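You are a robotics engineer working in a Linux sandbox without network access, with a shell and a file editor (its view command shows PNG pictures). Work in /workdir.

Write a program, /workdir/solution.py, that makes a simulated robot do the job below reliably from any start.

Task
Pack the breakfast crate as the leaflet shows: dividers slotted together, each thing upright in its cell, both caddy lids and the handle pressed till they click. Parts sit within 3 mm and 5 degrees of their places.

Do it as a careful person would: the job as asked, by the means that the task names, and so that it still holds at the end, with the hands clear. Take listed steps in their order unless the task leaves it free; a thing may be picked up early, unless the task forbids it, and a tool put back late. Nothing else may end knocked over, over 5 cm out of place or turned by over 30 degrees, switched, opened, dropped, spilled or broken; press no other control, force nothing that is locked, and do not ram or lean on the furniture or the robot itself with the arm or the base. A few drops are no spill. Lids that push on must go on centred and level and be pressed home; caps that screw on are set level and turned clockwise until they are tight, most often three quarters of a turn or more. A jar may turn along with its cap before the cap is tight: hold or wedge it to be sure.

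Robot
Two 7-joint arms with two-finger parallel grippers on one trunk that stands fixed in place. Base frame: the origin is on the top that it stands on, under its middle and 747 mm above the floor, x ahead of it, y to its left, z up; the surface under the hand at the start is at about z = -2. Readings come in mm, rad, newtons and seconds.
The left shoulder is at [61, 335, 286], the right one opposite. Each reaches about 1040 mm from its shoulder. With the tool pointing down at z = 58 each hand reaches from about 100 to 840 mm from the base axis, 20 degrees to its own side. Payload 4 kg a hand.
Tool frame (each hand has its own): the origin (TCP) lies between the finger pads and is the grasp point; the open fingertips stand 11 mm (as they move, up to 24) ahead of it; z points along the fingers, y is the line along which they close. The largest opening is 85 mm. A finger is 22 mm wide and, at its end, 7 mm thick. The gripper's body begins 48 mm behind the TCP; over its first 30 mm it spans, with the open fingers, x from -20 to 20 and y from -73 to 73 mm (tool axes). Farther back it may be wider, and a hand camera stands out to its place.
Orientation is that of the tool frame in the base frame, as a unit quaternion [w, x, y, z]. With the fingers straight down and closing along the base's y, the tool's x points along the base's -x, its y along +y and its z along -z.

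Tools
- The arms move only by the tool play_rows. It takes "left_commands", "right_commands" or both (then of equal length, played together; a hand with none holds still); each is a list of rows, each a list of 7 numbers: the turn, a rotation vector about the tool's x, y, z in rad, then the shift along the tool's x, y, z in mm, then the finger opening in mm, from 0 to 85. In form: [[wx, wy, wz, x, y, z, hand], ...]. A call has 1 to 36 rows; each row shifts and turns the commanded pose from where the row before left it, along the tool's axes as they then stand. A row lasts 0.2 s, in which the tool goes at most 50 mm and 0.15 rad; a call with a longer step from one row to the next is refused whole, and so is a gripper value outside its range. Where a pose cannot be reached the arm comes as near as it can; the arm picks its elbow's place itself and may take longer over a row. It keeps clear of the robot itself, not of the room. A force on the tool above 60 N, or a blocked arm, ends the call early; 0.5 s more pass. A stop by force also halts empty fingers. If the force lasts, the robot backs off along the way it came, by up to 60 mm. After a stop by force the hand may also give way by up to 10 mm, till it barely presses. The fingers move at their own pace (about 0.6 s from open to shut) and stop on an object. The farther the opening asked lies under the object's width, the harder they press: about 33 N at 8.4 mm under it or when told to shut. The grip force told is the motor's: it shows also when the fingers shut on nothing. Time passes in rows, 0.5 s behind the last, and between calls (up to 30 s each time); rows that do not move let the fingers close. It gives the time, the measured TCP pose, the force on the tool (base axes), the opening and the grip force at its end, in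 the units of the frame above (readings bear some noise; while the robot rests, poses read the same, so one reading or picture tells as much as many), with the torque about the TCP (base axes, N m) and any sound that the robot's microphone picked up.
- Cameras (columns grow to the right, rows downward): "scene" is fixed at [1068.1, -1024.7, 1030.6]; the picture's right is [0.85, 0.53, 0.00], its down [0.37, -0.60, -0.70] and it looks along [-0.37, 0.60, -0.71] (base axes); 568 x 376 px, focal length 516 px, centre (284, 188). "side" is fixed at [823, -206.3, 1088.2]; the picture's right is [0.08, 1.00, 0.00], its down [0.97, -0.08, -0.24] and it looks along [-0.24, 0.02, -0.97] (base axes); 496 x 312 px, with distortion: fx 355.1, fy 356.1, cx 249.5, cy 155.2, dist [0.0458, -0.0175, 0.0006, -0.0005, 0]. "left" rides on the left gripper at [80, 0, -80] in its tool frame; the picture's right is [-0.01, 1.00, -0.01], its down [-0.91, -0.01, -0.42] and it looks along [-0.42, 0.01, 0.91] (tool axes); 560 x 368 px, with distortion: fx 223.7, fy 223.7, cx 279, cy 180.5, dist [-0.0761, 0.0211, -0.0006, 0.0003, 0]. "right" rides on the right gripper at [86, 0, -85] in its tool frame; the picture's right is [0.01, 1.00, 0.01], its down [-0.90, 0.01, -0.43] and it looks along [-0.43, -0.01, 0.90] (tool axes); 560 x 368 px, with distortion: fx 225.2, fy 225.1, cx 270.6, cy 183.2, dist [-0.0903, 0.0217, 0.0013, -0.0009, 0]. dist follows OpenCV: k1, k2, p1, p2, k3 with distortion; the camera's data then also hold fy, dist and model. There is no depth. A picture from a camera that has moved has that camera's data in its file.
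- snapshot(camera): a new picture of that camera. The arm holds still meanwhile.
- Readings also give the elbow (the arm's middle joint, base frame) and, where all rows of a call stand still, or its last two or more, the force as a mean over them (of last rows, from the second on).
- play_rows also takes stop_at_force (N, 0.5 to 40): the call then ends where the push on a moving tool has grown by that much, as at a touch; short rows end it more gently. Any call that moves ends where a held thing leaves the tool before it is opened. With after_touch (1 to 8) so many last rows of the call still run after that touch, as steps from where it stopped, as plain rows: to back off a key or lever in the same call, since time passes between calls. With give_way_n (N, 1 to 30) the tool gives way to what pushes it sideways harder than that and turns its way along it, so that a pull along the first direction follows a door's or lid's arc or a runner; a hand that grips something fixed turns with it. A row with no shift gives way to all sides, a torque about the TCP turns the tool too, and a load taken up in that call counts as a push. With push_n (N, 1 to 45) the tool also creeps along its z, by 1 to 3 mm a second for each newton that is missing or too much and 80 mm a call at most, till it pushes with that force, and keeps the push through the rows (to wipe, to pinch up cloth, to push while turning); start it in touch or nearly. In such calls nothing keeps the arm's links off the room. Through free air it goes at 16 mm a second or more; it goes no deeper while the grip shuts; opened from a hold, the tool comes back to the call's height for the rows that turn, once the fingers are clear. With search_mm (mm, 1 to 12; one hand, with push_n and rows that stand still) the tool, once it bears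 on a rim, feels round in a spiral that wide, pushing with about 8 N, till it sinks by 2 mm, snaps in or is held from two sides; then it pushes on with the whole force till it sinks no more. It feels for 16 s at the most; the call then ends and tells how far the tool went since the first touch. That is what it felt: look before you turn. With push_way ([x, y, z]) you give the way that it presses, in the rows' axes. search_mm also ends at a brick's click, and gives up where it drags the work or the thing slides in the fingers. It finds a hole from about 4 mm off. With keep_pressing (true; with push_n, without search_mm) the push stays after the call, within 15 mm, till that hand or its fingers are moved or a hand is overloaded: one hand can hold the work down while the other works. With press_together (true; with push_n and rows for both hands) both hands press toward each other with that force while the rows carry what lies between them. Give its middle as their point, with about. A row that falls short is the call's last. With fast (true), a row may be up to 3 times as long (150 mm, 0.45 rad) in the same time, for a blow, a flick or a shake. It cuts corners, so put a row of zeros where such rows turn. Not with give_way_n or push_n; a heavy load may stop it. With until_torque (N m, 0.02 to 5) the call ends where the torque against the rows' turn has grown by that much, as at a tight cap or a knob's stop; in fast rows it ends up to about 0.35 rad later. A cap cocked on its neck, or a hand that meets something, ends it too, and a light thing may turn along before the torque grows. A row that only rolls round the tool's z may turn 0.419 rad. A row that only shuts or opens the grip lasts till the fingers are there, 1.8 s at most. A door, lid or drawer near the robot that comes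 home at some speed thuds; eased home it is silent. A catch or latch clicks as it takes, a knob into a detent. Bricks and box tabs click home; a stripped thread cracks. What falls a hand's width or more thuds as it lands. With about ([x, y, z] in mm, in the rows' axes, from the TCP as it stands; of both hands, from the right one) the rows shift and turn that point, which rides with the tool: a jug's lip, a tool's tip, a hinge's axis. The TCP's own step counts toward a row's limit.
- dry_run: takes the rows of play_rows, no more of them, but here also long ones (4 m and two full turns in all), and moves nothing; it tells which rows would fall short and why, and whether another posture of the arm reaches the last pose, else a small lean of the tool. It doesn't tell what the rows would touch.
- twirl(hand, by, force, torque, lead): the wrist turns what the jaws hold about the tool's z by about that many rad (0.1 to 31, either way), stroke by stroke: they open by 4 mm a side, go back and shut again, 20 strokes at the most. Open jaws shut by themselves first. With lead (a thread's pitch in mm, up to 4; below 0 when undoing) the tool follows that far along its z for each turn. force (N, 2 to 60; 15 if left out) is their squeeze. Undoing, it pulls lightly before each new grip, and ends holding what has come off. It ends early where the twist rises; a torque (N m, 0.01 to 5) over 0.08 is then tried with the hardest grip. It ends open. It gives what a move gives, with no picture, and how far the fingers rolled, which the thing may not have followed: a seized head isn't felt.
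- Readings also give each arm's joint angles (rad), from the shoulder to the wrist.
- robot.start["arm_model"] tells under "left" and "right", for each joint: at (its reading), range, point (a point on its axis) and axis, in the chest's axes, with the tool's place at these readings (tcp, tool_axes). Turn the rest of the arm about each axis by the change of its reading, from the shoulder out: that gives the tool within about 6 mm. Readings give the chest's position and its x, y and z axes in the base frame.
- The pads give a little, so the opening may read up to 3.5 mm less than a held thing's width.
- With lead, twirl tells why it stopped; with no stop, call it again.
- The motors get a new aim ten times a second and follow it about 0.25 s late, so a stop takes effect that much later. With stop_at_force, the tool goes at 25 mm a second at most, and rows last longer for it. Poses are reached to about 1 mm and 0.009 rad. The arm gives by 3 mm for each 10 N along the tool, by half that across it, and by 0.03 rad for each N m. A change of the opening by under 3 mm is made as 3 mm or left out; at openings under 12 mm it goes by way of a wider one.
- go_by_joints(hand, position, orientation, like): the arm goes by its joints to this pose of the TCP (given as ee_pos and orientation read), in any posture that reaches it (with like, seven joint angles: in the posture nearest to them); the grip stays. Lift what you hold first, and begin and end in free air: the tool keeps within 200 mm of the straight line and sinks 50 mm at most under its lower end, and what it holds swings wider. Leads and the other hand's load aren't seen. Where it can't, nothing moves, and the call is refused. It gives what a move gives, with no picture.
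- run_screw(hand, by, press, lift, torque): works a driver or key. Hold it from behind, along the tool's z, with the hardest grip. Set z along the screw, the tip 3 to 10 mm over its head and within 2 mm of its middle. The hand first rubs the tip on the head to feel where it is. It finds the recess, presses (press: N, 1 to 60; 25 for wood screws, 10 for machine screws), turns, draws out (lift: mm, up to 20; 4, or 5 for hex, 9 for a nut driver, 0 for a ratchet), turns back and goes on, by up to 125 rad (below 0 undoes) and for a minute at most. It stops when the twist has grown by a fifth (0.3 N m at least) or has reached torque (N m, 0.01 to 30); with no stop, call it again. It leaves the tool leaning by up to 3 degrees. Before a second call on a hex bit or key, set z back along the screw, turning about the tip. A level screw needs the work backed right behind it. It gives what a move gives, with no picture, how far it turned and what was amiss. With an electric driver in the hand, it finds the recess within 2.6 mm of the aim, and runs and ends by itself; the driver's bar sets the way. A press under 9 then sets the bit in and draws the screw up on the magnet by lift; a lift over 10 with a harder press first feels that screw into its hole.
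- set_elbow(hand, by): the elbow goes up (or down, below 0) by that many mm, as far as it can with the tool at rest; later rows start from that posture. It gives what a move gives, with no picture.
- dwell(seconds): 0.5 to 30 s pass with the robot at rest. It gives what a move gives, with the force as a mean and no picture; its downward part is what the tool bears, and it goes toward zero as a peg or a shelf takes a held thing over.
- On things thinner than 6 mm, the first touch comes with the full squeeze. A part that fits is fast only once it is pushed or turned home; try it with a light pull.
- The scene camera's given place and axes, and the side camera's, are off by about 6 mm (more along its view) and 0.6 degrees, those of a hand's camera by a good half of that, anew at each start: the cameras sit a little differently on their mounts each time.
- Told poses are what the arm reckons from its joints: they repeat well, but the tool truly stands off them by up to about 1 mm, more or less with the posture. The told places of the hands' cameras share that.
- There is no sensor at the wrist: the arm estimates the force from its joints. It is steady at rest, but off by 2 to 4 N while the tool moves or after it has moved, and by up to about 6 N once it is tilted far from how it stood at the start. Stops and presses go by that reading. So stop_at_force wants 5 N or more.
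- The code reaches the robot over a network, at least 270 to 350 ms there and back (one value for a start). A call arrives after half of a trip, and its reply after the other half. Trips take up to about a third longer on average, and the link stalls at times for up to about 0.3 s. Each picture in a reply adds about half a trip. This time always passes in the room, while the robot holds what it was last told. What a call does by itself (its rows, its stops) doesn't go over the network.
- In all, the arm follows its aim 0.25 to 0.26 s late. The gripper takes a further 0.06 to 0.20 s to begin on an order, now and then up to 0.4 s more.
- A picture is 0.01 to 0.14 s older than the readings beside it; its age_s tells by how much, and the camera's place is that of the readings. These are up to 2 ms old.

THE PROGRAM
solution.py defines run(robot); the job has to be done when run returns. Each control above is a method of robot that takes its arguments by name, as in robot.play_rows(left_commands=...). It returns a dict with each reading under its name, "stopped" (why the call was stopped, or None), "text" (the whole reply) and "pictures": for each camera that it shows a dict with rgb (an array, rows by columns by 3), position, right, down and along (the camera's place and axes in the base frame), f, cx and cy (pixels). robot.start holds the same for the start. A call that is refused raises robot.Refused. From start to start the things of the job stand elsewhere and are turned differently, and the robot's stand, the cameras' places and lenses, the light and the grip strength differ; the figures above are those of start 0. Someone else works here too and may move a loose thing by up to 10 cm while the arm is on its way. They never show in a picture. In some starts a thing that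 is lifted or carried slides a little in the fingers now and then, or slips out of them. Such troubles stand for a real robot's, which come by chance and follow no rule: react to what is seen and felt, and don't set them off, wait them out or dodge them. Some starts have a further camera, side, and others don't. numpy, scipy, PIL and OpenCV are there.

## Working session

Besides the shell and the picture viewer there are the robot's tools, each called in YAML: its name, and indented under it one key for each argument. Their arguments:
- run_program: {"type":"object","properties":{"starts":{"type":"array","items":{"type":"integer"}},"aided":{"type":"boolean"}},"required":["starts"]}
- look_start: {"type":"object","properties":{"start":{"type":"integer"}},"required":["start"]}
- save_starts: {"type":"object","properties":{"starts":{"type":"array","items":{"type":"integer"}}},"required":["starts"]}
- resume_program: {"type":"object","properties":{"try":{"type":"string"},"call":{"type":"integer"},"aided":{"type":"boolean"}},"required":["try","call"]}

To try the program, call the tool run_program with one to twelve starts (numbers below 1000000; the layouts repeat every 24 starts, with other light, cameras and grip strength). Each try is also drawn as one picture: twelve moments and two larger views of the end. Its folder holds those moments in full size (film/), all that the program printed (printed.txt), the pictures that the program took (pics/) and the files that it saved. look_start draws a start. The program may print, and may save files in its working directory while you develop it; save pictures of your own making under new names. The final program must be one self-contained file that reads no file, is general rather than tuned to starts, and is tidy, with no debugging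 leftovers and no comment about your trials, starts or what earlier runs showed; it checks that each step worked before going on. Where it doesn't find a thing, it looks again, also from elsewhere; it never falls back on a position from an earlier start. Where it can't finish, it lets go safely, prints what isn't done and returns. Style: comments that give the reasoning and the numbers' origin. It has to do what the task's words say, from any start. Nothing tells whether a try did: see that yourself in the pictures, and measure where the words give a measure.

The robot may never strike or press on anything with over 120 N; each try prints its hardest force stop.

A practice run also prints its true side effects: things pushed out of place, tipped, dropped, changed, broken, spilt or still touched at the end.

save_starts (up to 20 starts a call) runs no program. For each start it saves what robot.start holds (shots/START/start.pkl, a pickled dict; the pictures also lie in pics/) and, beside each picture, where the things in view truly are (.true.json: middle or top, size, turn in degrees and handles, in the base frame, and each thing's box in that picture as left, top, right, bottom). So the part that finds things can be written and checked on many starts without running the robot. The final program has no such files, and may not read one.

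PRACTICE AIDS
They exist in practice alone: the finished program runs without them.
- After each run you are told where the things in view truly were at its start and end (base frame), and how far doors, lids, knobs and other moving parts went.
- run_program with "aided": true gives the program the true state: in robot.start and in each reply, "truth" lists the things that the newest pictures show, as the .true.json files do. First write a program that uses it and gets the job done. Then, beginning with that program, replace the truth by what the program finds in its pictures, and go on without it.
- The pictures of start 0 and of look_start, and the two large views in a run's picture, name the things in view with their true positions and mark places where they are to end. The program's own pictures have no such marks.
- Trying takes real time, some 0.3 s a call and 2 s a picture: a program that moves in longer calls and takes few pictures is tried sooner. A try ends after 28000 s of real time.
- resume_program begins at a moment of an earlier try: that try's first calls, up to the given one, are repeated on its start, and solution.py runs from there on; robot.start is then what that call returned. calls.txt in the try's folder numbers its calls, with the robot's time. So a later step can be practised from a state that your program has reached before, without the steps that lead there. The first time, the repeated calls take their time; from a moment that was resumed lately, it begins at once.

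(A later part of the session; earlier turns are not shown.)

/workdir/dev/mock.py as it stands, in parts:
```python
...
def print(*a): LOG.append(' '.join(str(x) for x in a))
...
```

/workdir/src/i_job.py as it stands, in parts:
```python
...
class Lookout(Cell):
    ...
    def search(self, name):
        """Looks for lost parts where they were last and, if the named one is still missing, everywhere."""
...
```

```bash
cd /workdir; grep -h "packed" runs/01[789]_*/log.txt | awk '{print}' | python -c "
import sys,re
n=0;big=[]
for l in sys.stdin:
    m=re.search(r'packed (.*?) \[\s*(\S+)\s+(\S+)',l)
    if m:
        n+=1
        d=(float(m[2])**2+float(m[3])**2)**.5
        if d>3.5: big.append((m[1],round(d,1)))
print(n,big)"; cat src/a_geom.py src/b_hand.py
```

```text
1129 [('milk', 8.2), ('berry juice', 9.6), ('berry juice', 8.0), ('tea lid', 4.5)]
import functools
import heapq
import itertools

import cv2
import numpy as np
from scipy import ndimage
from scipy.optimize import linear_sum_assignment
from scipy.spatial.transform import Rotation

# ----------------------------------------------------------------------------------------------
# Geometry. Lengths are in mm, angles in rad, everything in the robot's base frame unless said.
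# ----------------------------------------------------------------------------------------------

DEG = np.pi / 180
EX, EY, UP = np.eye(3)


def vec(*values):
    return np.array(values, float)


def norm(v):
    v = np.asarray(v)
    return np.sqrt(v @ v if v.ndim == 1 else (v * v).sum(-1))


def unit(v):
    return v / (norm(v)[..., None] + 1e-12)


def cross(a, b):
    (ax, ay, az), (bx, by, bz) = a.T, b.T
    return np.array([ay * bz - az * by, az * bx - ax * bz, ax * by - ay * bx]).T


def rot(rotvec):
    return cv2.Rodrigues(np.asarray(rotvec, float))[0]


def rotvec(R):
    return Rotation.from_matrix(R).as_rotvec()


def wrap(angle):
    return (angle + np.pi) % (2 * np.pi) - np.pi


def heading(v):
    return np.arctan2(v[1], v[0])


def level(angle):
    return vec(np.cos(angle), np.sin(angle), 0)


def angle_between(a, b):
    return np.arctan2(norm(cross(a, b)), a @ b)


def turn_onto(a, b):
    """The smallest rotation that takes the direction a onto b."""
    axis = cross(a, b)
    if norm(axis) < 1e-9:
        axis = cross(a, EX if abs(a[0]) < 0.9 else EY)
    return rot(unit(axis) * angle_between(a, b))


def best_apart(points, scores, spacing, most, least):
    """Indices of the best points, no two of them closer than `spacing`."""
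    order = np.argsort(-scores)[:np.count_nonzero(scores > least)]
    chosen = []
    while len(order) and len(chosen) < most:
        chosen.append(order[0])
        order = order[norm(points[order] - points[order[0]]) > spacing]
    return chosen


class Pose:
    """A rigid placement: axes R (as columns) and origin p."""

    def __init__(self, R=np.eye(3), p=(0, 0, 0)):
        self.R, self.p = R, np.array(p, float)

    def __call__(self, points):
        return np.asarray(points, float) @ self.R.T + self.p

    def __mul__(self, other):
        return Pose(self.R @ other.R, self(other.p))

    def inverse(self):
        return Pose(self.R.T, -self.p @ self.R)

    def local(self, points):
        return (points - self.p) @ self.R

    def shifted(self, by):
        return Pose(self.R, self.p + by)

    def turned(self, R, about):
        return Pose(R @ self.R, about + R @ (self.p - about))

    def toward(self, other, share):
        return Pose(self.R @ rot(share * rotvec(self.R.T @ other.R)), self.p + share * (other.p - self.p))

    def gap(self, other):
        """Distance and angle to another pose."""
        return norm(other.p - self.p), np.arccos(np.clip((np.sum(self.R * other.R) - 1) / 2, -1, 1))

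    @property
    def x(self):
        return self.R[:, 0]

    @property
    def y(self):
        return self.R[:, 1]

    @property
    def z(self):
        return self.R[:, 2]


def backed(pose, distance):
    return pose.shifted(-distance * pose.z)


class Solids:
    """A set of boxes and cylinders; it tells distances and what is hidden behind it."""

    def __init__(self, centre, axes, half, is_round):
        self.centre, self.axes, self.half, self.is_round = centre, axes, half, is_round

    @staticmethod
    def box(x, y, z):
        spans = np.array([x, y, z], float)
        return Solids(spans.mean(1)[None], np.eye(3)[None], np.ptp(spans, axis=1)[None] / 2, np.array([False]))

    @staticmethod
    def rod(a, b, radius):
        a, b = np.asarray(a, float), np.asarray(b, float)
        return Solids((a + b)[None] / 2, turn_onto(UP, unit(b - a))[None],
                      vec(radius, radius, norm(b - a) / 2)[None], np.array([True]))

    @staticmethod
    def join(sets):
        sets = list(sets) or [Solids.box((0, 1), (0, 1), (-9000, -8999))]
        return Solids(*(np.concatenate([getattr(s, key) for s in sets])
                        for key in ("centre", "axes", "half", "is_round")))

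    def placed(self, pose, scale=1.0):
        return Solids(pose(self.centre * scale), pose.R @ self.axes, self.half * scale, self.is_round)

    def grown(self, by):
        return Solids(self.centre, self.axes, self.half + by, self.is_round)

    def only(self, keep):
        return Solids(self.centre[keep], self.axes[keep], self.half[keep], self.is_round[keep])

    def surface(self, pitch):
        """Points all over the solids' surfaces."""
        clouds = []
        for centre, axes, half, is_round in zip(self.centre, self.axes, self.half, self.is_round):
            cube = np.array(list(itertools.product(*(np.linspace(-1, 1, 2 + int(2 * h / pitch)) for h in half))))
            cube = cube[np.abs(cube).max(1) == 1]
            if is_round:
                cube[:, :2] = unit(cube[:, :2]) * np.abs(cube[:, :2]).max(1, keepdims=True)
            clouds.append(centre + (cube * half) @ axes.T)
        return np.concatenate(clouds)

    def _local(self, points):
        """The points in each solid's axes: three arrays, solids by points."""
        rows = self.axes.transpose(2, 0, 1)
        return (rows @ points.T - (rows * self.centre).sum(-1)[..., None]).astype(np.float32)

    def distances(self, points):
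        """Signed distances, solids by points."""
        x, y, z = np.abs(self._local(points))
        half = self.half.astype(np.float32)
        r = self.is_round
        x[r], y[r] = np.hypot(x[r], y[r]), -1e4
        x, y, z = x - half[:, :1], y - half[:, 1:2], z - half[:, 2:]
        outside = np.sqrt(np.maximum(x, 0) ** 2 + np.maximum(y, 0) ** 2 + np.maximum(z, 0) ** 2)
        return outside + np.minimum(np.maximum(np.maximum(x, y), z), 0)

    def distance(self, points):
        return self.distances(np.atleast_2d(points)).min(0, initial=1e4)

    def near(self, points, reach):
        return self.only(self.distances(np.atleast_2d(points)).min(1) < reach)

    def hides(self, points, eye, grow=0.0):
        """For each point: does its line of sight from the eye cross a solid (grown by so much)?"""
        if not len(points) or not len(self.half):
            return np.zeros(len(points), bool)
        start = self._local(points)
        way = self._local(eye[None]) - start
        way[np.abs(way) < 1e-6] = 1e-6
        half = np.maximum(self.half + grow, 0.01).T[..., None].astype(np.float32)
        middle, spread = -start / way, half / np.abs(way)
        r = self.is_round
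        run = way[0, r] ** 2 + way[1, r] ** 2
        nearest = -(start[0, r] * way[0, r] + start[1, r] * way[1, r]) / run
        inside = half[0, r] ** 2 - (start[0, r] * way[1, r] - start[1, r] * way[0, r]) ** 2 / run
        middle[:2, r] = nearest
        spread[:2, r] = np.sign(inside) * np.sqrt(np.abs(inside) / run)
        return (np.maximum((middle - spread).max(0), 0) < np.minimum((middle + spread).min(0), 1)).any(0)


# ----------------------------------------------------------------------------------------------
# The hand's shape, in the tool frame. Finger and palm are from the robot's description; linkage,
# camera and wrist were measured in pictures that one hand took of the other.
# ----------------------------------------------------------------------------------------------

def tip_reach(opening):
    """How far the fingertips stand ahead of the TCP: they swing on 57.5 mm links, 11 (open) to 24 mm."""
    return np.sqrt(57.5 ** 2 - (opening / 2 - 5.5) ** 2) - 33


def hand_solids(opening):
    w, tip = opening / 2, tip_reach(opening)
    parts = [Solids.box((-20, 20), (-22, 22), (-75, -48)),
             Solids.box((-22, 22), (-44, 44), (-102, -68)),
             Solids.rod((0, 0, -100), (0, 0, -200), 39),
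             Solids.box((37, 72), (-5, 5), (-127, -100)),
             Solids.box((66, 107), (-15, 15), (-119, -80)),
             Solids.box((30, 84), (-47, 47), (-174, -136))]
    for side in (-1, 1):
        parts += [Solids.box((-11, 11), (side * w, side * (w + 7.5)), (tip - 38, tip)),
                  Solids.box((-8, 8), (side * w, side * (w + 12.5)), (tip - 40, tip - 6)),
                  Solids.box((-14, 14), (side * (w + 2), side * (w + 17)), (tip - 52, tip - 37)),
                  Solids.box((-14, 14), (side * (w + 2), side * (w + 31)), (tip - 58, tip - 43))]
        for width, (y0, z0), (y1, z1) in ((19.5, (13, -77), (w + 7.5, tip - 45)),
                                          (14, (57 + w / 8, -62 - w * 0.6), (w + 25.5, tip - 51))):
            a, b = vec(0, side * y0, z0), vec(0, side * y1, z1)
            link = Solids.box((-width, width), (-6, 6), (-5, norm(b - a) + 4))
            parts.append(link.placed(Pose(turn_onto(UP, unit(b - a)), a)))
    return Solids.join(parts)


# The arm as shoulder, elbow and wrist; lengths and joint ranges are those of the robot's arm model.
SHOULDER = {"left": vec(61, 335, 286), "right": vec(61, -335, 286)}
UPPER_ARM, FOREARM, WRIST_TO_TCP = 421, 314, 310
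HANDS = tuple(SHOULDER)
MID_REACH = Pose(p=(480, 0, 0))


PATCH = 16


@functools.cache
def hand_cloud(opening):
    """Points on the hand, and how far each is to stay off things: the farther from the tips, the more.

    For speed they are sorted into patches: also given are the patches' middles, and each point's patch.
    """
    solids = hand_solids(opening)
    fingers = solids.centre[:, 2] > tip_reach(opening) - 30
    points = np.vstack([solids.only(fingers).surface(3.5), solids.only(~fingers).surface(12)])
    margins = np.r_[np.clip((-points[:, 2] - 10) / 15, 0, 6), 50, 55, 70, 80]
    points = np.vstack([points, [(0, 0, -z) for z in np.linspace(220, WRIST_TO_TCP, 4)]])
    middles = best_apart(points, 1 + margins, PATCH, len(points), 0)
    return points, margins, middles, norm(points[:, None] - points[middles]).argmin(1)


def clearance(poses, opening, obstacles, cargo=()):
    """The least room that the hand, and points that it carries, have at these poses; 40 mm at the most."""
    points, margins, middles, patch = hand_cloud(round(opening))
    room = 40.0
    for pose in poses:
        near = obstacles.near(pose((20, 0, -120)), 320)
        rough = near.distances(pose(points[middles])) - margins[middles]
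        room = rough.min(initial=room)
        close = rough < room + PATCH
        if close.any():
            some = close.any(0)[patch]
            room = (near.only(close.any(1)).distance(pose(points[some])) - margins[some]).min(initial=room)
        if len(cargo):
            room = near.near(pose(cargo[::20]), room + 60).distance(pose(cargo)).min(initial=room)
    return room


def tool_pose(readings, hand):
    w, x, y, z = readings[hand + "_orientation"]
    return Pose(Rotation.from_quat([x, y, z, w]).as_matrix(), readings[hand + "_ee_pos"])


def arm_solids(hand, tool, elbow, opening):
    shoulder, wrist = SHOULDER[hand], tool((0, 0, -WRIST_TO_TCP))
    return Solids.join([hand_solids(np.clip(opening, 0, 85)).placed(tool),
                        Solids.rod(tool((0, 0, -200)), tool((0, 0, -WRIST_TO_TCP - 45)), 55),
                        Solids.rod(wrist, elbow, 55), Solids.rod(elbow, shoulder, 60),
                        Solids.rod(shoulder * (1, 1, 0), shoulder + 50 * UP, 55)])


def robot_solids(readings, hands=HANDS):
    return Solids.join(arm_solids(hand, tool_pose(readings, hand), vec(*readings[hand + "_elbow"]),
                                  readings[hand + "_gripper_width"]) for hand in hands)
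```

```bash
cd /workdir; cat src/c_view.py src/d_shapes.py
```

```text
# ----------------------------------------------------------------------------------------------
# Pictures, and the fitting of a known shape to the edges in them
# ----------------------------------------------------------------------------------------------

CLEAR_EDGE = 0.05       # a slope of the tones (per pixel) that is surely an edge: five times the grain


def tones_of(rgb):
    """Brightness and two colour differences, on a log scale so that shade changes them little."""
    # The offset of 25 grey levels keeps the grain of dark parts small. Colour counts about twice as
    # much as brightness, since shadows and wood grain have next to none.
    mix = np.array([[1 / 3, 1 / 3, 1 / 3], [1.2, -1.2, 0], [0.5, 0.5, -1.0]], np.float32)
    return np.log(np.asarray(rgb, np.float32) + 25) @ mix.T


def orientations(tones):
    """Edges as strength (0 to 1) times cosine and sine of twice their normal's angle from the first axis."""
    gx, gy = np.gradient(tones, axis=(0, 1))
    field = np.stack([(gx * gx - gy * gy).sum(-1), 2 * (gx * gy).sum(-1)], -1)
    return field / (norm(field)[..., None] + CLEAR_EDGE ** 2)


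class Mount:
    """How a camera truly sits against its told place: a small pose in the camera's own axes."""

    def __init__(self):
        self.error, self.white = Pose(), np.ones(3)


class View:
    """One picture with its camera. `cover` holds those parts of the robot that may be in the way."""

    def __init__(self, picture, mount, cover):
        self.mount = mount
        self.told = Pose(np.array([picture["right"], picture["down"], picture["along"]], float).T,
                         picture["position"])
        self.cover = cover.only(cover.distances(self.told.p[None])[:, 0] > 25)      # but for its own housing
        self.focal = vec(picture["f"], picture.get("fy", picture["f"]))
        self.centre = vec(picture["cx"], picture["cy"]) - 0.5
        self.lens = np.array(picture.get("dist", np.zeros(5)), float)
        self.rgb = np.asarray(picture["rgb"], np.uint8)
        self.size = vec(*self.rgb.shape[1::-1])

    @property
    def pose(self):
        return self.told * self.mount.error

    def smooth(self):
        return cv2.GaussianBlur(self.rgb.astype(np.float32), (0, 0), 0.6)

    def field(self):
        return orientations(tones_of(self.smooth))

    def open(self):
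        """1 where a pixel shows the room, 0 where it shows the robot."""
        width, height = self.size.astype(int)
        pixels = np.stack(np.meshgrid(np.arange(3.5, width, 8), np.arange(3.5, height, 8)), -1)
        far = self.pose.p + 2500 * self.rays(pixels.reshape(-1, 2))
        free = ~self.cover.hides(far, self.pose.p, 3).reshape(pixels.shape[:2])
        return cv2.resize(free.astype(np.uint8), (width, height), interpolation=cv2.INTER_NEAREST)

    def rays(self, pixels):
        matrix = np.array([[self.focal[0], 0, self.centre[0]], [0, self.focal[1], self.centre[1]], [0, 0, 1]])
        flat = cv2.undistortPoints(np.array(pixels, float)[:, None], matrix, self.lens)[:, 0]
        return unit(np.column_stack([flat, np.ones(len(flat))])) @ self.pose.R.T

    def project(self, points):
        """Pixels of the points, and whether they lie in the picture."""
        q = self.pose.local(points)
        depth = np.maximum(q[..., 2], 1)
        x, y = q[..., 0] / depth, q[..., 1] / depth
        k1, k2, p1, p2, k3 = self.lens
        r = np.minimum(x * x + y * y, 4)
        radial = 1 + r * (k1 + r * (k2 + r * k3)) + 2 * (p1 * y + p2 * x)
        u = (x * radial + p2 * r) * self.focal[0] + self.centre[0]
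        v = (y * radial + p1 * r) * self.focal[1] + self.centre[1]
        inside = (depth > 15) & (r < 4) & (u > 3) & (u < self.size[0] - 4) & (v > 3) & (v < self.size[1] - 4)
        return np.stack([u, v], -1), inside

    def sees(self, points, others=None):
        seen = self.project(points)[1]
        seen[seen] = ~self.cover.hides(points[seen], self.pose.p, 2.5)
        if others is not None:
            seen[seen] = ~others.hides(points[seen], self.pose.p, -0.5)
        return seen

    def sample(self, pixels, image=None):
        """The picture at a table of pixels. OpenCV takes tables of 1 to 32767 rows."""
        if not pixels.size:
            return np.zeros(pixels.shape[:2] + (3,))
        return np.concatenate([cv2.remap(self.smooth if image is None else image, np.float32(pixels[k:k + 30000]), None,
                                         cv2.INTER_LINEAR, borderMode=cv2.BORDER_REPLICATE)
                               for k in range(0, len(pixels), 30000)])


class Edges:
    """The edges that one view shows within `reach` mm of the outline of a body."""

    def __init__(self, body, view, others, reach):
        points, tangents, lighter = body.outline(view.pose.p)
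        seen = view.sees(points, others)
        self.view, self.points, self.count = view, points[seen], int(seen.sum())
        if not self.count:
            return
        nearby = view.project(self.points[:, None] + 0.1 * np.eye(4, 3))[0]
        self.pixels, flow = nearby[:, 3], (nearby[:, :3] - nearby[:, 3:]) / 0.1
        along = unit((flow * tangents[seen, :, None]).sum(1))
        across = along[:, ::-1] * (1, -1)
        self.gain = (flow * across[:, None]).sum(-1)       # pixels across the edge for each mm moved
        limit = np.clip(reach * norm(self.gain), 2, 24)[:, None]
        steps = np.arange(-np.ceil(limit.max()) - 1.5, np.ceil(limit.max()) + 1.6, 0.5)
        line = self.pixels[:, None] + steps[:, None] * across[:, None]
        before, on, after = (view.sample(line + k * along[:, None]) for k in (-1.2, 0, 1.2))
        profile = (before + on + after) / 3
        # An edge lies where the plain grey levels are steepest; the log scale would pull it to the dark side.
        slope = norm(profile[:, 2:] - profile[:, :-2])
        left, mid, right = slope[:, :-2], slope[:, 1:-1], slope[:, 2:]
        offset = steps[2:-2] + 0.25 * (right - left) / np.maximum(2 * mid - left - right, 1e-6)
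        peak = (mid >= left) & (mid > right) & (np.abs(offset) <= limit)
        # What changes along the outline as well is texture or another thing's edge, not this one's.
        tones = tones_of(profile)
        rise = tones[:, 3:-1] - tones[:, 1:-3]
        drift = norm(tones_of(after) - tones_of(before))[:, 2:-2] / 2.4
        contrast = np.where(peak, np.maximum(norm(rise) - 1.5 * drift, 0), 0)
        strength = contrast ** 2 / (contrast ** 2 + (CLEAR_EDGE / 2) ** 2)
        strength[rise[..., 0] * (self.gain * lighter[seen]).sum(1)[:, None] < 0] *= 0.2
        best = (strength * contrast ** 0.3 * (1 - 0.6 * np.minimum((offset / limit) ** 2, 1))).argmax(1)
        rows = np.arange(self.count)
        self.strength = strength[rows, best]
        self.offset = np.where(self.strength > 0, offset[rows, best], 0)


def robust_step(design, offsets, strength, prior_design, prior_offsets, width):
    """Least squares in which offsets far beyond `width` pixels lose their say."""
    step = np.zeros(design.shape[1])
    for spread in (3 * width, 2 * width, width, width, width):
        weight = strength / (1 + ((offsets - design @ step) / spread) ** 2) ** 2
        step = np.linalg.solve((design.T * weight) @ design + prior_design.T @ prior_design,
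                               (design.T * weight) @ offsets + prior_design.T @ prior_offsets)
    return step


def fit(body, views, others=None, reaches=(6, 3, 1.5), free="xyzRPY", frame=None):
    """Moves a body onto its edges. `free`: shifts x y z, turns R P Y about these axes, s for size.

    The axes are those of `frame`, or the base's at the body's middle.
    """
    columns = ["xyzRPYs".index(letter) for letter in free]
    damping = np.diag(vec(0.3, 0.3, 0.3, 12, 12, 12, 60)[columns])
    for reach in reaches:
        found = [e for e in (Edges(body, view, others, reach) for view in views) if e.count]
        if not found:
            break
        views = [e.view for e in found]
        points, gain, offset, strength = (np.concatenate([getattr(e, key) for e in found])
                                          for key in ("points", "gain", "offset", "strength"))
        axes = frame or Pose(p=body.middle)
        design = np.column_stack([gain @ axes.R, cross(points - axes.p, gain) @ axes.R,
                                  (gain * (points - body.pose.p)).sum(1)])
        step = np.zeros(7)
        step[columns] = robust_step(design[:, columns], offset, strength, damping, np.zeros(len(columns)),
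                                    np.maximum(0.4 * reach * norm(gain), 0.9))
        body.pose = body.pose.turned(rot(axes.R @ step[3:6]), axes.p).shifted(axes.R @ step[:3])
        body.scale *= 1 + step[6]
    return body


def support(body, views, others=None, within=1.0):
    """The share of a body's visible outline that lies on an edge, and how many points were visible."""
    hits = count = 0
    for view in views:
        edges = Edges(body, view, others, 1.5 * within)
        if edges.count:
            width = np.maximum(within * norm(edges.gain), 1.0)
            hits += (edges.strength * np.exp(-0.5 * (edges.offset / width) ** 4)).sum()
            count += edges.count
    return hits / max(count, 1), count


def evidence(body, views, others, within=1.3, chance=0.4):
    """How many more points of a body's outline lie on edges than the share that does so by chance."""
    share, count = support(body, views, others, within)
    return (share - chance) * count


def edge_votes(view, points, tangents):
    """For points (tries by outline points): how well an edge runs along the tangents there, -1 to 1."""
    pixels, inside = view.project(points)
    middle = points[len(points) // 2]
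    du, dv = unit(view.project(middle + 0.1 * tangents)[0] - view.project(middle)[0]).T
    field = view.sample(pixels, view.field)
    return (field[..., 0] * (du * du - dv * dv) - field[..., 1] * (2 * du * dv)) * inside


def shift_search(body, views, reach, pitch, others=None, axes=np.eye(3)):
    """Tries a body at all shifts within `reach` along the three axes and leaves it at the best."""
    counts = itertools.product(*(range(-int(r / pitch), int(r / pitch) + 1) for r in reach))
    shifts = pitch * np.array(list(counts)) @ axes.T
    score = -1e-6 * norm(shifts)
    for view in views:
        points, tangents, _ = body.outline(view.pose.p)
        seen = np.flatnonzero(view.sees(points, others))[::1 + len(points) // 80]
        if len(seen):
            score += np.maximum(edge_votes(view, points[seen] + shifts[:, None], tangents[seen]), 0).sum(1)
    body.pose = body.pose.shifted(shifts[score.argmax()])
    return body


def finger_view(views, camera):
    """The mean of one hand's pictures, in its tool frame: the open fingers stay sharp, the room blurs.

    The camera's mount is shifted so that the pads lie where they are known to be.
    """
    last = views[-1]
    picture = dict(rgb=np.mean([view.rgb for view in views], 0), position=camera.p, right=camera.x, down=camera.y,
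                   along=camera.z, f=last.focal[0], fy=last.focal[1], cx=last.centre[0] + 0.5,
                   cy=last.centre[1] + 0.5, dist=last.lens)
    view = View(picture, last.mount, Solids.join([]))
    view.mount.error = Pose()
    pads = shift_search(Body("pads", PADS, Pose(), 1.0), [view], (13, 13, 13), 1.3)
    fit(pads, [view], reaches=(1.5, 1), free="xyz")
    view.mount.error = Pose(p=-pads.pose.p @ camera.R)
    return view


def calibrate(crate, views, finger_views, reaches=(3, 2, 1.5, 1.5)):
    """Fits the crate and the cameras' mounts together.

    The fingers tell where a camera sits. An error in its aim turns with the wrist while the crate
    stays, so pictures from several turns of the wrist tell that. The priors are the told 3.5 mm and
    0.35 degrees, taken three times as firmly because neighbouring edge points err together.
    """
    mounts = [view.mount for view in finger_views]
    pads = Body("pads", PADS, Pose(), 1.0)
    firmness = 3 / vec(3.5, 3.5, 3.5, *[0.35 * DEG] * 3)
    prior = np.diag(np.concatenate([vec(0.1, 0.1, 0.1, 5, 30)] + [firmness] * len(mounts)))
    for reach in reaches:
        found = [Edges(crate, view, None, reach) for view in views] + [Edges(pads, v, None, 1) for v in finger_views]
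        found = [e for e in found if e.count]
        blocks = []
        for e in found:
            camera, arm = e.view.pose, e.points - crate.pose.p
            block = np.zeros((e.count, len(prior)))
            if e.view not in finger_views:
                block[:, :5] = np.column_stack([e.gain, cross(arm, e.gain)[:, 2], (e.gain * arm).sum(1)])
            first = 5 + 6 * mounts.index(e.view.mount)
            block[:, first:first + 3] = -e.gain @ camera.R
            block[:, first + 3:first + 6] = -cross(e.points - camera.p, e.gain) @ camera.R
            blocks.append(block)
        now = np.concatenate([np.zeros(5)] + [np.r_[m.error.p, rotvec(m.error.R)] for m in mounts])
        step = robust_step(np.concatenate(blocks), np.concatenate([e.offset for e in found]),
                           np.concatenate([e.strength for e in found]), prior, -prior @ now, max(0.4 * reach, 0.9))
        crate.pose = crate.pose.turned(rot(step[3] * UP), crate.pose.p).shifted(step[:3])
        crate.scale *= 1 + step[4]
        for mount, change in zip(mounts, step[5:].reshape(-1, 6)):
            mount.error = mount.error * Pose(rot(change[3:]), change[:3])




# ----------------------------------------------------------------------------------------------
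# The parts of the kit. Their measures were read off close pictures; the whole kit comes a few
# percent larger or smaller, and that one factor is measured on the crate.
# ----------------------------------------------------------------------------------------------

def dotted(pieces, pitch, width):
    """Points along straight pieces, each given as (start, end, further numbers): point, direction, numbers."""
    rows = [np.zeros((0, 6 + width))]
    for a, b, first, last in pieces:
        a, b = vec(*a), vec(*b)
        count = max(round(norm(b - a) / pitch), 1)
        ends = np.r_[a, unit(b - a), first], np.r_[b, unit(b - a), last]
        rows.append(np.linspace(*ends, 2 * count + 1)[1::2])
    return np.split(np.concatenate(rows), (3, 6), 1)


class Shape:
    """Solids and what outlines them: `lines` that always show (start, end and maybe the lighter side),
    `corners` that count only against the background (start, end, the two faces' normals), and `cones`
    (start, end, their radii)."""

    def __init__(self, solids, lines=(), corners=(), cones=(), height=0.0, half=0.0, pitch=5):
        self.solids, self.height, self.half = Solids.join(solids), height, half
        self.lines = dotted([(a, b, *(side or [np.zeros(3)]) * 2) for a, b, *side in lines], pitch, 3)
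        self.corners = dotted([(a, b, np.r_[m, n], np.r_[m, n]) for a, b, m, n in corners], pitch, 6)
        slopes = [(r1 - r0) / norm(vec(*b) - a) for a, b, r0, r1 in cones]
        self.cones = dotted([(a, b, (r0, k), (r1, k)) for (a, b, r0, r1), k in zip(cones, slopes)], pitch, 2)

    def cloud(self):
        return self.solids.surface(12)

    def outline(self, eye):
        """Points, tangents and lighter sides of the edges, and of the cones where the sight grazes them."""
        centre, axis, numbers = self.cones
        radius, slope = numbers[:, :1], numbers[:, 1:]
        along = ((eye - centre) * axis).sum(1, keepdims=True)
        facing = eye - centre - along * axis
        cosine = (radius + slope * along) / (norm(facing)[:, None] + 1e-9)
        grazed = np.abs(cosine[:, 0]) < 0.95
        points, tangents, normals = self.corners
        contour = ((eye - points) * normals[:, :3]).sum(1) * ((eye - points) * normals[:, 3:]).sum(1) < 0
        parts = [self.lines, [v[contour] for v in (points, tangents, 0 * points)]]
        for side in (-1, 1):
            out = unit(cosine * facing + side * np.sqrt(np.maximum(1 - cosine ** 2, 0)) * cross(axis, facing))
            parts.append([v[grazed] for v in (centre + radius * out, unit(axis + slope * out), 0 * out)])
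        return [np.concatenate(column) for column in zip(*parts)]


class Body:
    """A shape at a place. Its origin is the middle of its underside, its z is up when it stands."""

    def __init__(self, name, shape, pose, scale):
        self.name, self.shape, self.pose, self.scale = name, shape, pose, scale

    def at(self, pose):
        return Body(self.name, self.shape, pose, self.scale)

    def point(self, *local):
        return self.pose(vec(*local) * self.scale)

    @property
    def height(self):
        return self.shape.height * self.scale

    @property
    def middle(self):
        return self.point(0, 0, self.shape.height / 2)

    @property
    def top(self):
        return self.point(0, 0, self.shape.height)

    @property
    def tilt(self):
        return angle_between(self.pose.z, UP)

    @property
    def solids(self):
        return self.shape.solids.placed(self.pose, self.scale)

    def outline(self, eye):
        eye = self.pose.local(eye) / self.scale
        points, tangents, lighter = self.shape.outline(eye)
        seen = ~self.shape.solids.hides(points, eye, -0.4)
        return self.pose(points[seen] * self.scale), tangents[seen] @ self.pose.R.T, lighter[seen] @ self.pose.R.T


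def chain(corners):
    return list(zip(corners, corners[1:]))


def rectangle(x, y, z):
    return chain([(-x, -y, z), (x, -y, z), (x, y, z), (-x, y, z), (-x, -y, z)])


def ring(radius, z, count=24):
    return chain([radius / np.cos(np.pi / count) * level(a) + z * UP for a in np.linspace(0, 2 * np.pi, count + 1)])


class Lathe(Shape):
    """A round thing, from its profile of (radius, height). `plain` are heights that show its own colour,
    `lettering` is the height of its printed name."""

    def __init__(self, profile, plain, lettering=0.0, rings=()):
        cones = [(z0 * UP, z1 * UP, r0, r1) for (r0, z0), (r1, z1) in chain(profile) if z1 - z0 > 3]
        solids = [Solids.rod(a, b, min(r0, r1)) for a, b, r0, r1 in cones]
        solids += [Solids.rod(a, a + t * (b - a), r0 + t * (r1 - r0))
                   for a, b, r0, r1 in cones if r0 - r1 > 3 for t in (0.2, 0.45, 0.7)]
        lines = [piece for circle in (profile[0], profile[-1], *rings) for piece in ring(*circle)]
        super().__init__(solids, lines, cones=cones, height=profile[-1][1])
        self.profile, self.plain, self.lettering = np.array(profile), plain, lettering
        self.radius = self.profile[:, 0].max()

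    def radius_at(self, z):
        return np.interp(z, self.profile[:, 1], self.profile[:, 0])


BOTTLE = Lathe([(20.7, 1), (21.4, 3), (21.5, 74), (11.5, 101.5), (14.6, 102), (14.4, 113.7)], (12, 30, 82), 58)
TUBE = Lathe([(21.3, 0.5), (21.6, 91.2)], (15, 45, 80), 67)
CADDY = Lathe([(21, 0), (21, 33), (21.4, 35), (21.4, 65), (19.5, 67), (19, 77)], (10, 25, 40), 57)
JAR = Lathe([(20.8, 1.5), (21.4, 4), (21.4, 49), (20.5, 52), (20.3, 64.3)], (9, 46, 58), 32, [(21.6, 17.5), (21.6, 41)])
SHAKER = Lathe([(20, 0.4), (20.4, 30), (20.4, 54), (19.7, 67), (15.5, 72)], (10, 22, 60), 44, [(19.7, 67)])
LID = Lathe([(21.6, 0), (21.6, 14.3)], (8,))
LID_SEAT = 68.0     # of a closed lid's lower rim, over its caddy's foot
LID_ON_CADDY = Lathe([*(CADDY.profile[:4] - (0, LID_SEAT)), *LID.profile], LID.plain)

# The crate's frame: x points to its front, away from the leaflet, y to the side where the dividers wait.
FLOOR, RIM, DIVIDER_HEIGHT = 6.0, 38.0, 44.0
BOARD_X, BOARD_Y, BOARD_THICKNESS = (-114, 182), (-404, 404), 9.0
HANDLE_SPAN, HANDLE_BAR, BAR_WIDTH = 131.3, 123.2, 17.4
# Fixed on the board: two rows of blocks that hold the dividers on edge, and two sockets for the handle.
RACK = Solids.join([*(Solids.box((x - 9, x + 9), (177, 331), (0, 13)) for x in (-18, 86)),
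                    *(Solids.box((x - 7, x + 7), (357, 387), (0, 26)) for x in (-98, 165))])


def crate_shape(inner_x=88.6, inner_y=118.6, wall=7.8):
    outer_x, outer_y = inner_x + wall, inner_y + wall
    solids = [Solids.box((-outer_x, outer_x), (-outer_y, outer_y), (0, FLOOR))]
    lines = rectangle(outer_x, outer_y, 0)
    for s in (-1, 1):
        solids += [Solids.box((s * inner_x, s * outer_x), (-outer_y, outer_y), (0, RIM)),
                   Solids.box((-outer_x, outer_x), (s * inner_y, s * outer_y), (0, RIM))]
        lines += [((s * inner_x, y - 20, RIM), (s * inner_x, y + 20, RIM), s * EX) for y in (-90, -30, 30, 90)]
        lines += [((x - 20, s * inner_y, RIM), (x + 20, s * inner_y, RIM), s * EY) for x in (-60, 0, 60)]
        lines += [((s * outer_x, -outer_y, RIM), (s * outer_x, outer_y, RIM), -EX * (s > 0)),
                  ((-outer_x, s * outer_y, RIM), (outer_x, s * outer_y, RIM), -s * EY)]
    return Shape(solids, lines, height=RIM)


def divider_shape(half, slots, slot_z):
    """A board on edge, along its x. Its slots open at the height `slot_z`."""
    top = DIVIDER_HEIGHT
    stops = [-half + 3] + [x + k for x in slots for k in (-5, 5)] + [half - 3]
    corners = []
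    for s in (-1, 1):
        for z, out in ((0, -UP), (top, UP)):
            ends = stops if z == slot_z else (stops[0], stops[-1])
            corners += [((a, 2 * s, z), (b, 2 * s, z), s * EY, out) for a, b in zip(ends[::2], ends[1::2])]
        corners += [((k * half, 2 * s, 3), (k * half, 2 * s, top - 2), s * EY, k * EX) for k in (-1, 1)]
        corners += [((s * half, -1, top), (s * half, 1, top), s * EX, UP)] * 3
    shape = Shape([Solids.box((-half, half), (-2, 2), (0, top))], corners=corners, height=top, half=half)
    shape.slots = [(x, abs(slot_z - depth)) for x in slots for depth in (5, 10, 15)]
    return shape


def handle_shape():
    """A round bar along x on two flat legs."""
    radius, top = BAR_WIDTH / 2, 133.5
    solids, corners = [Solids.rod((-HANDLE_SPAN, 0, HANDLE_BAR), (HANDLE_SPAN, 0, HANDLE_BAR), radius)], []
    for x in (-HANDLE_SPAN, HANDLE_SPAN):
        solids.append(Solids.box((x - 2, x + 2), (-8.5, 8.5), (0, top)))
        for k in (-1, 1):
            face = x + 2 * k
            corners += [((face, 8.5 * s, 6), (face, 8.5 * s, top), k * EX, s * EY) for s in (-1, 1)]
            corners += [((face, -7, z), (face, 7, z), k * EX, out) for z, out in ((0, -UP), (top, UP))]
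    return Shape(solids, corners=corners, cones=[((-122, 0, HANDLE_BAR), (122, 0, HANDLE_BAR), radius, radius)],
                 height=HANDLE_BAR + radius, half=HANDLE_SPAN)


def leaflet_shape(half=196, length=280):
    """A card that leans back at 60 degrees from its lower edge, with its prop behind it."""
    lean = Pose(rot(-30 * DEG * EY))
    corners = lean([(0, -half, 0), (0, half, 0), (0, half, length), (0, -half, length), (0, -half, 0)])
    inward = [unit(lean((0, 0, length / 2)) - (a + b) / 2) for a, b in chain(corners)]
    return Shape([Solids.box((-60, 0), (-half, half), (0, length)).placed(lean),
                  Solids.box((-200, -100), (-half, half), (0, 170))],
                 [(a, b, side) for (a, b), side in zip(chain(corners), inward)], pitch=10)


def pads_shape(opening=85.2):
    w, tip = opening / 2, tip_reach(opening)
    lines = []
    for side in (-1, 1):
        lines += [((-7, side * w, tip), (7, side * w, tip)),
                  ((11, side * (w + 2), tip - 37.5), (11, side * (w + 6), tip - 37.5))]
        lines += [((x, side * y, tip - 4), (x, side * y, tip - 36)) for x, y in ((-11, w), (11, w + 1), (11, w + 6.6))]
    return Shape([], lines, pitch=1)


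CRATE, HANDLE, LEAFLET, PADS = crate_shape(), handle_shape(), leaflet_shape(), pads_shape()
LONG, SHORT = divider_shape(118, (-60, 0, 60), DIVIDER_HEIGHT), divider_shape(88, (-30, 30), 0)
```

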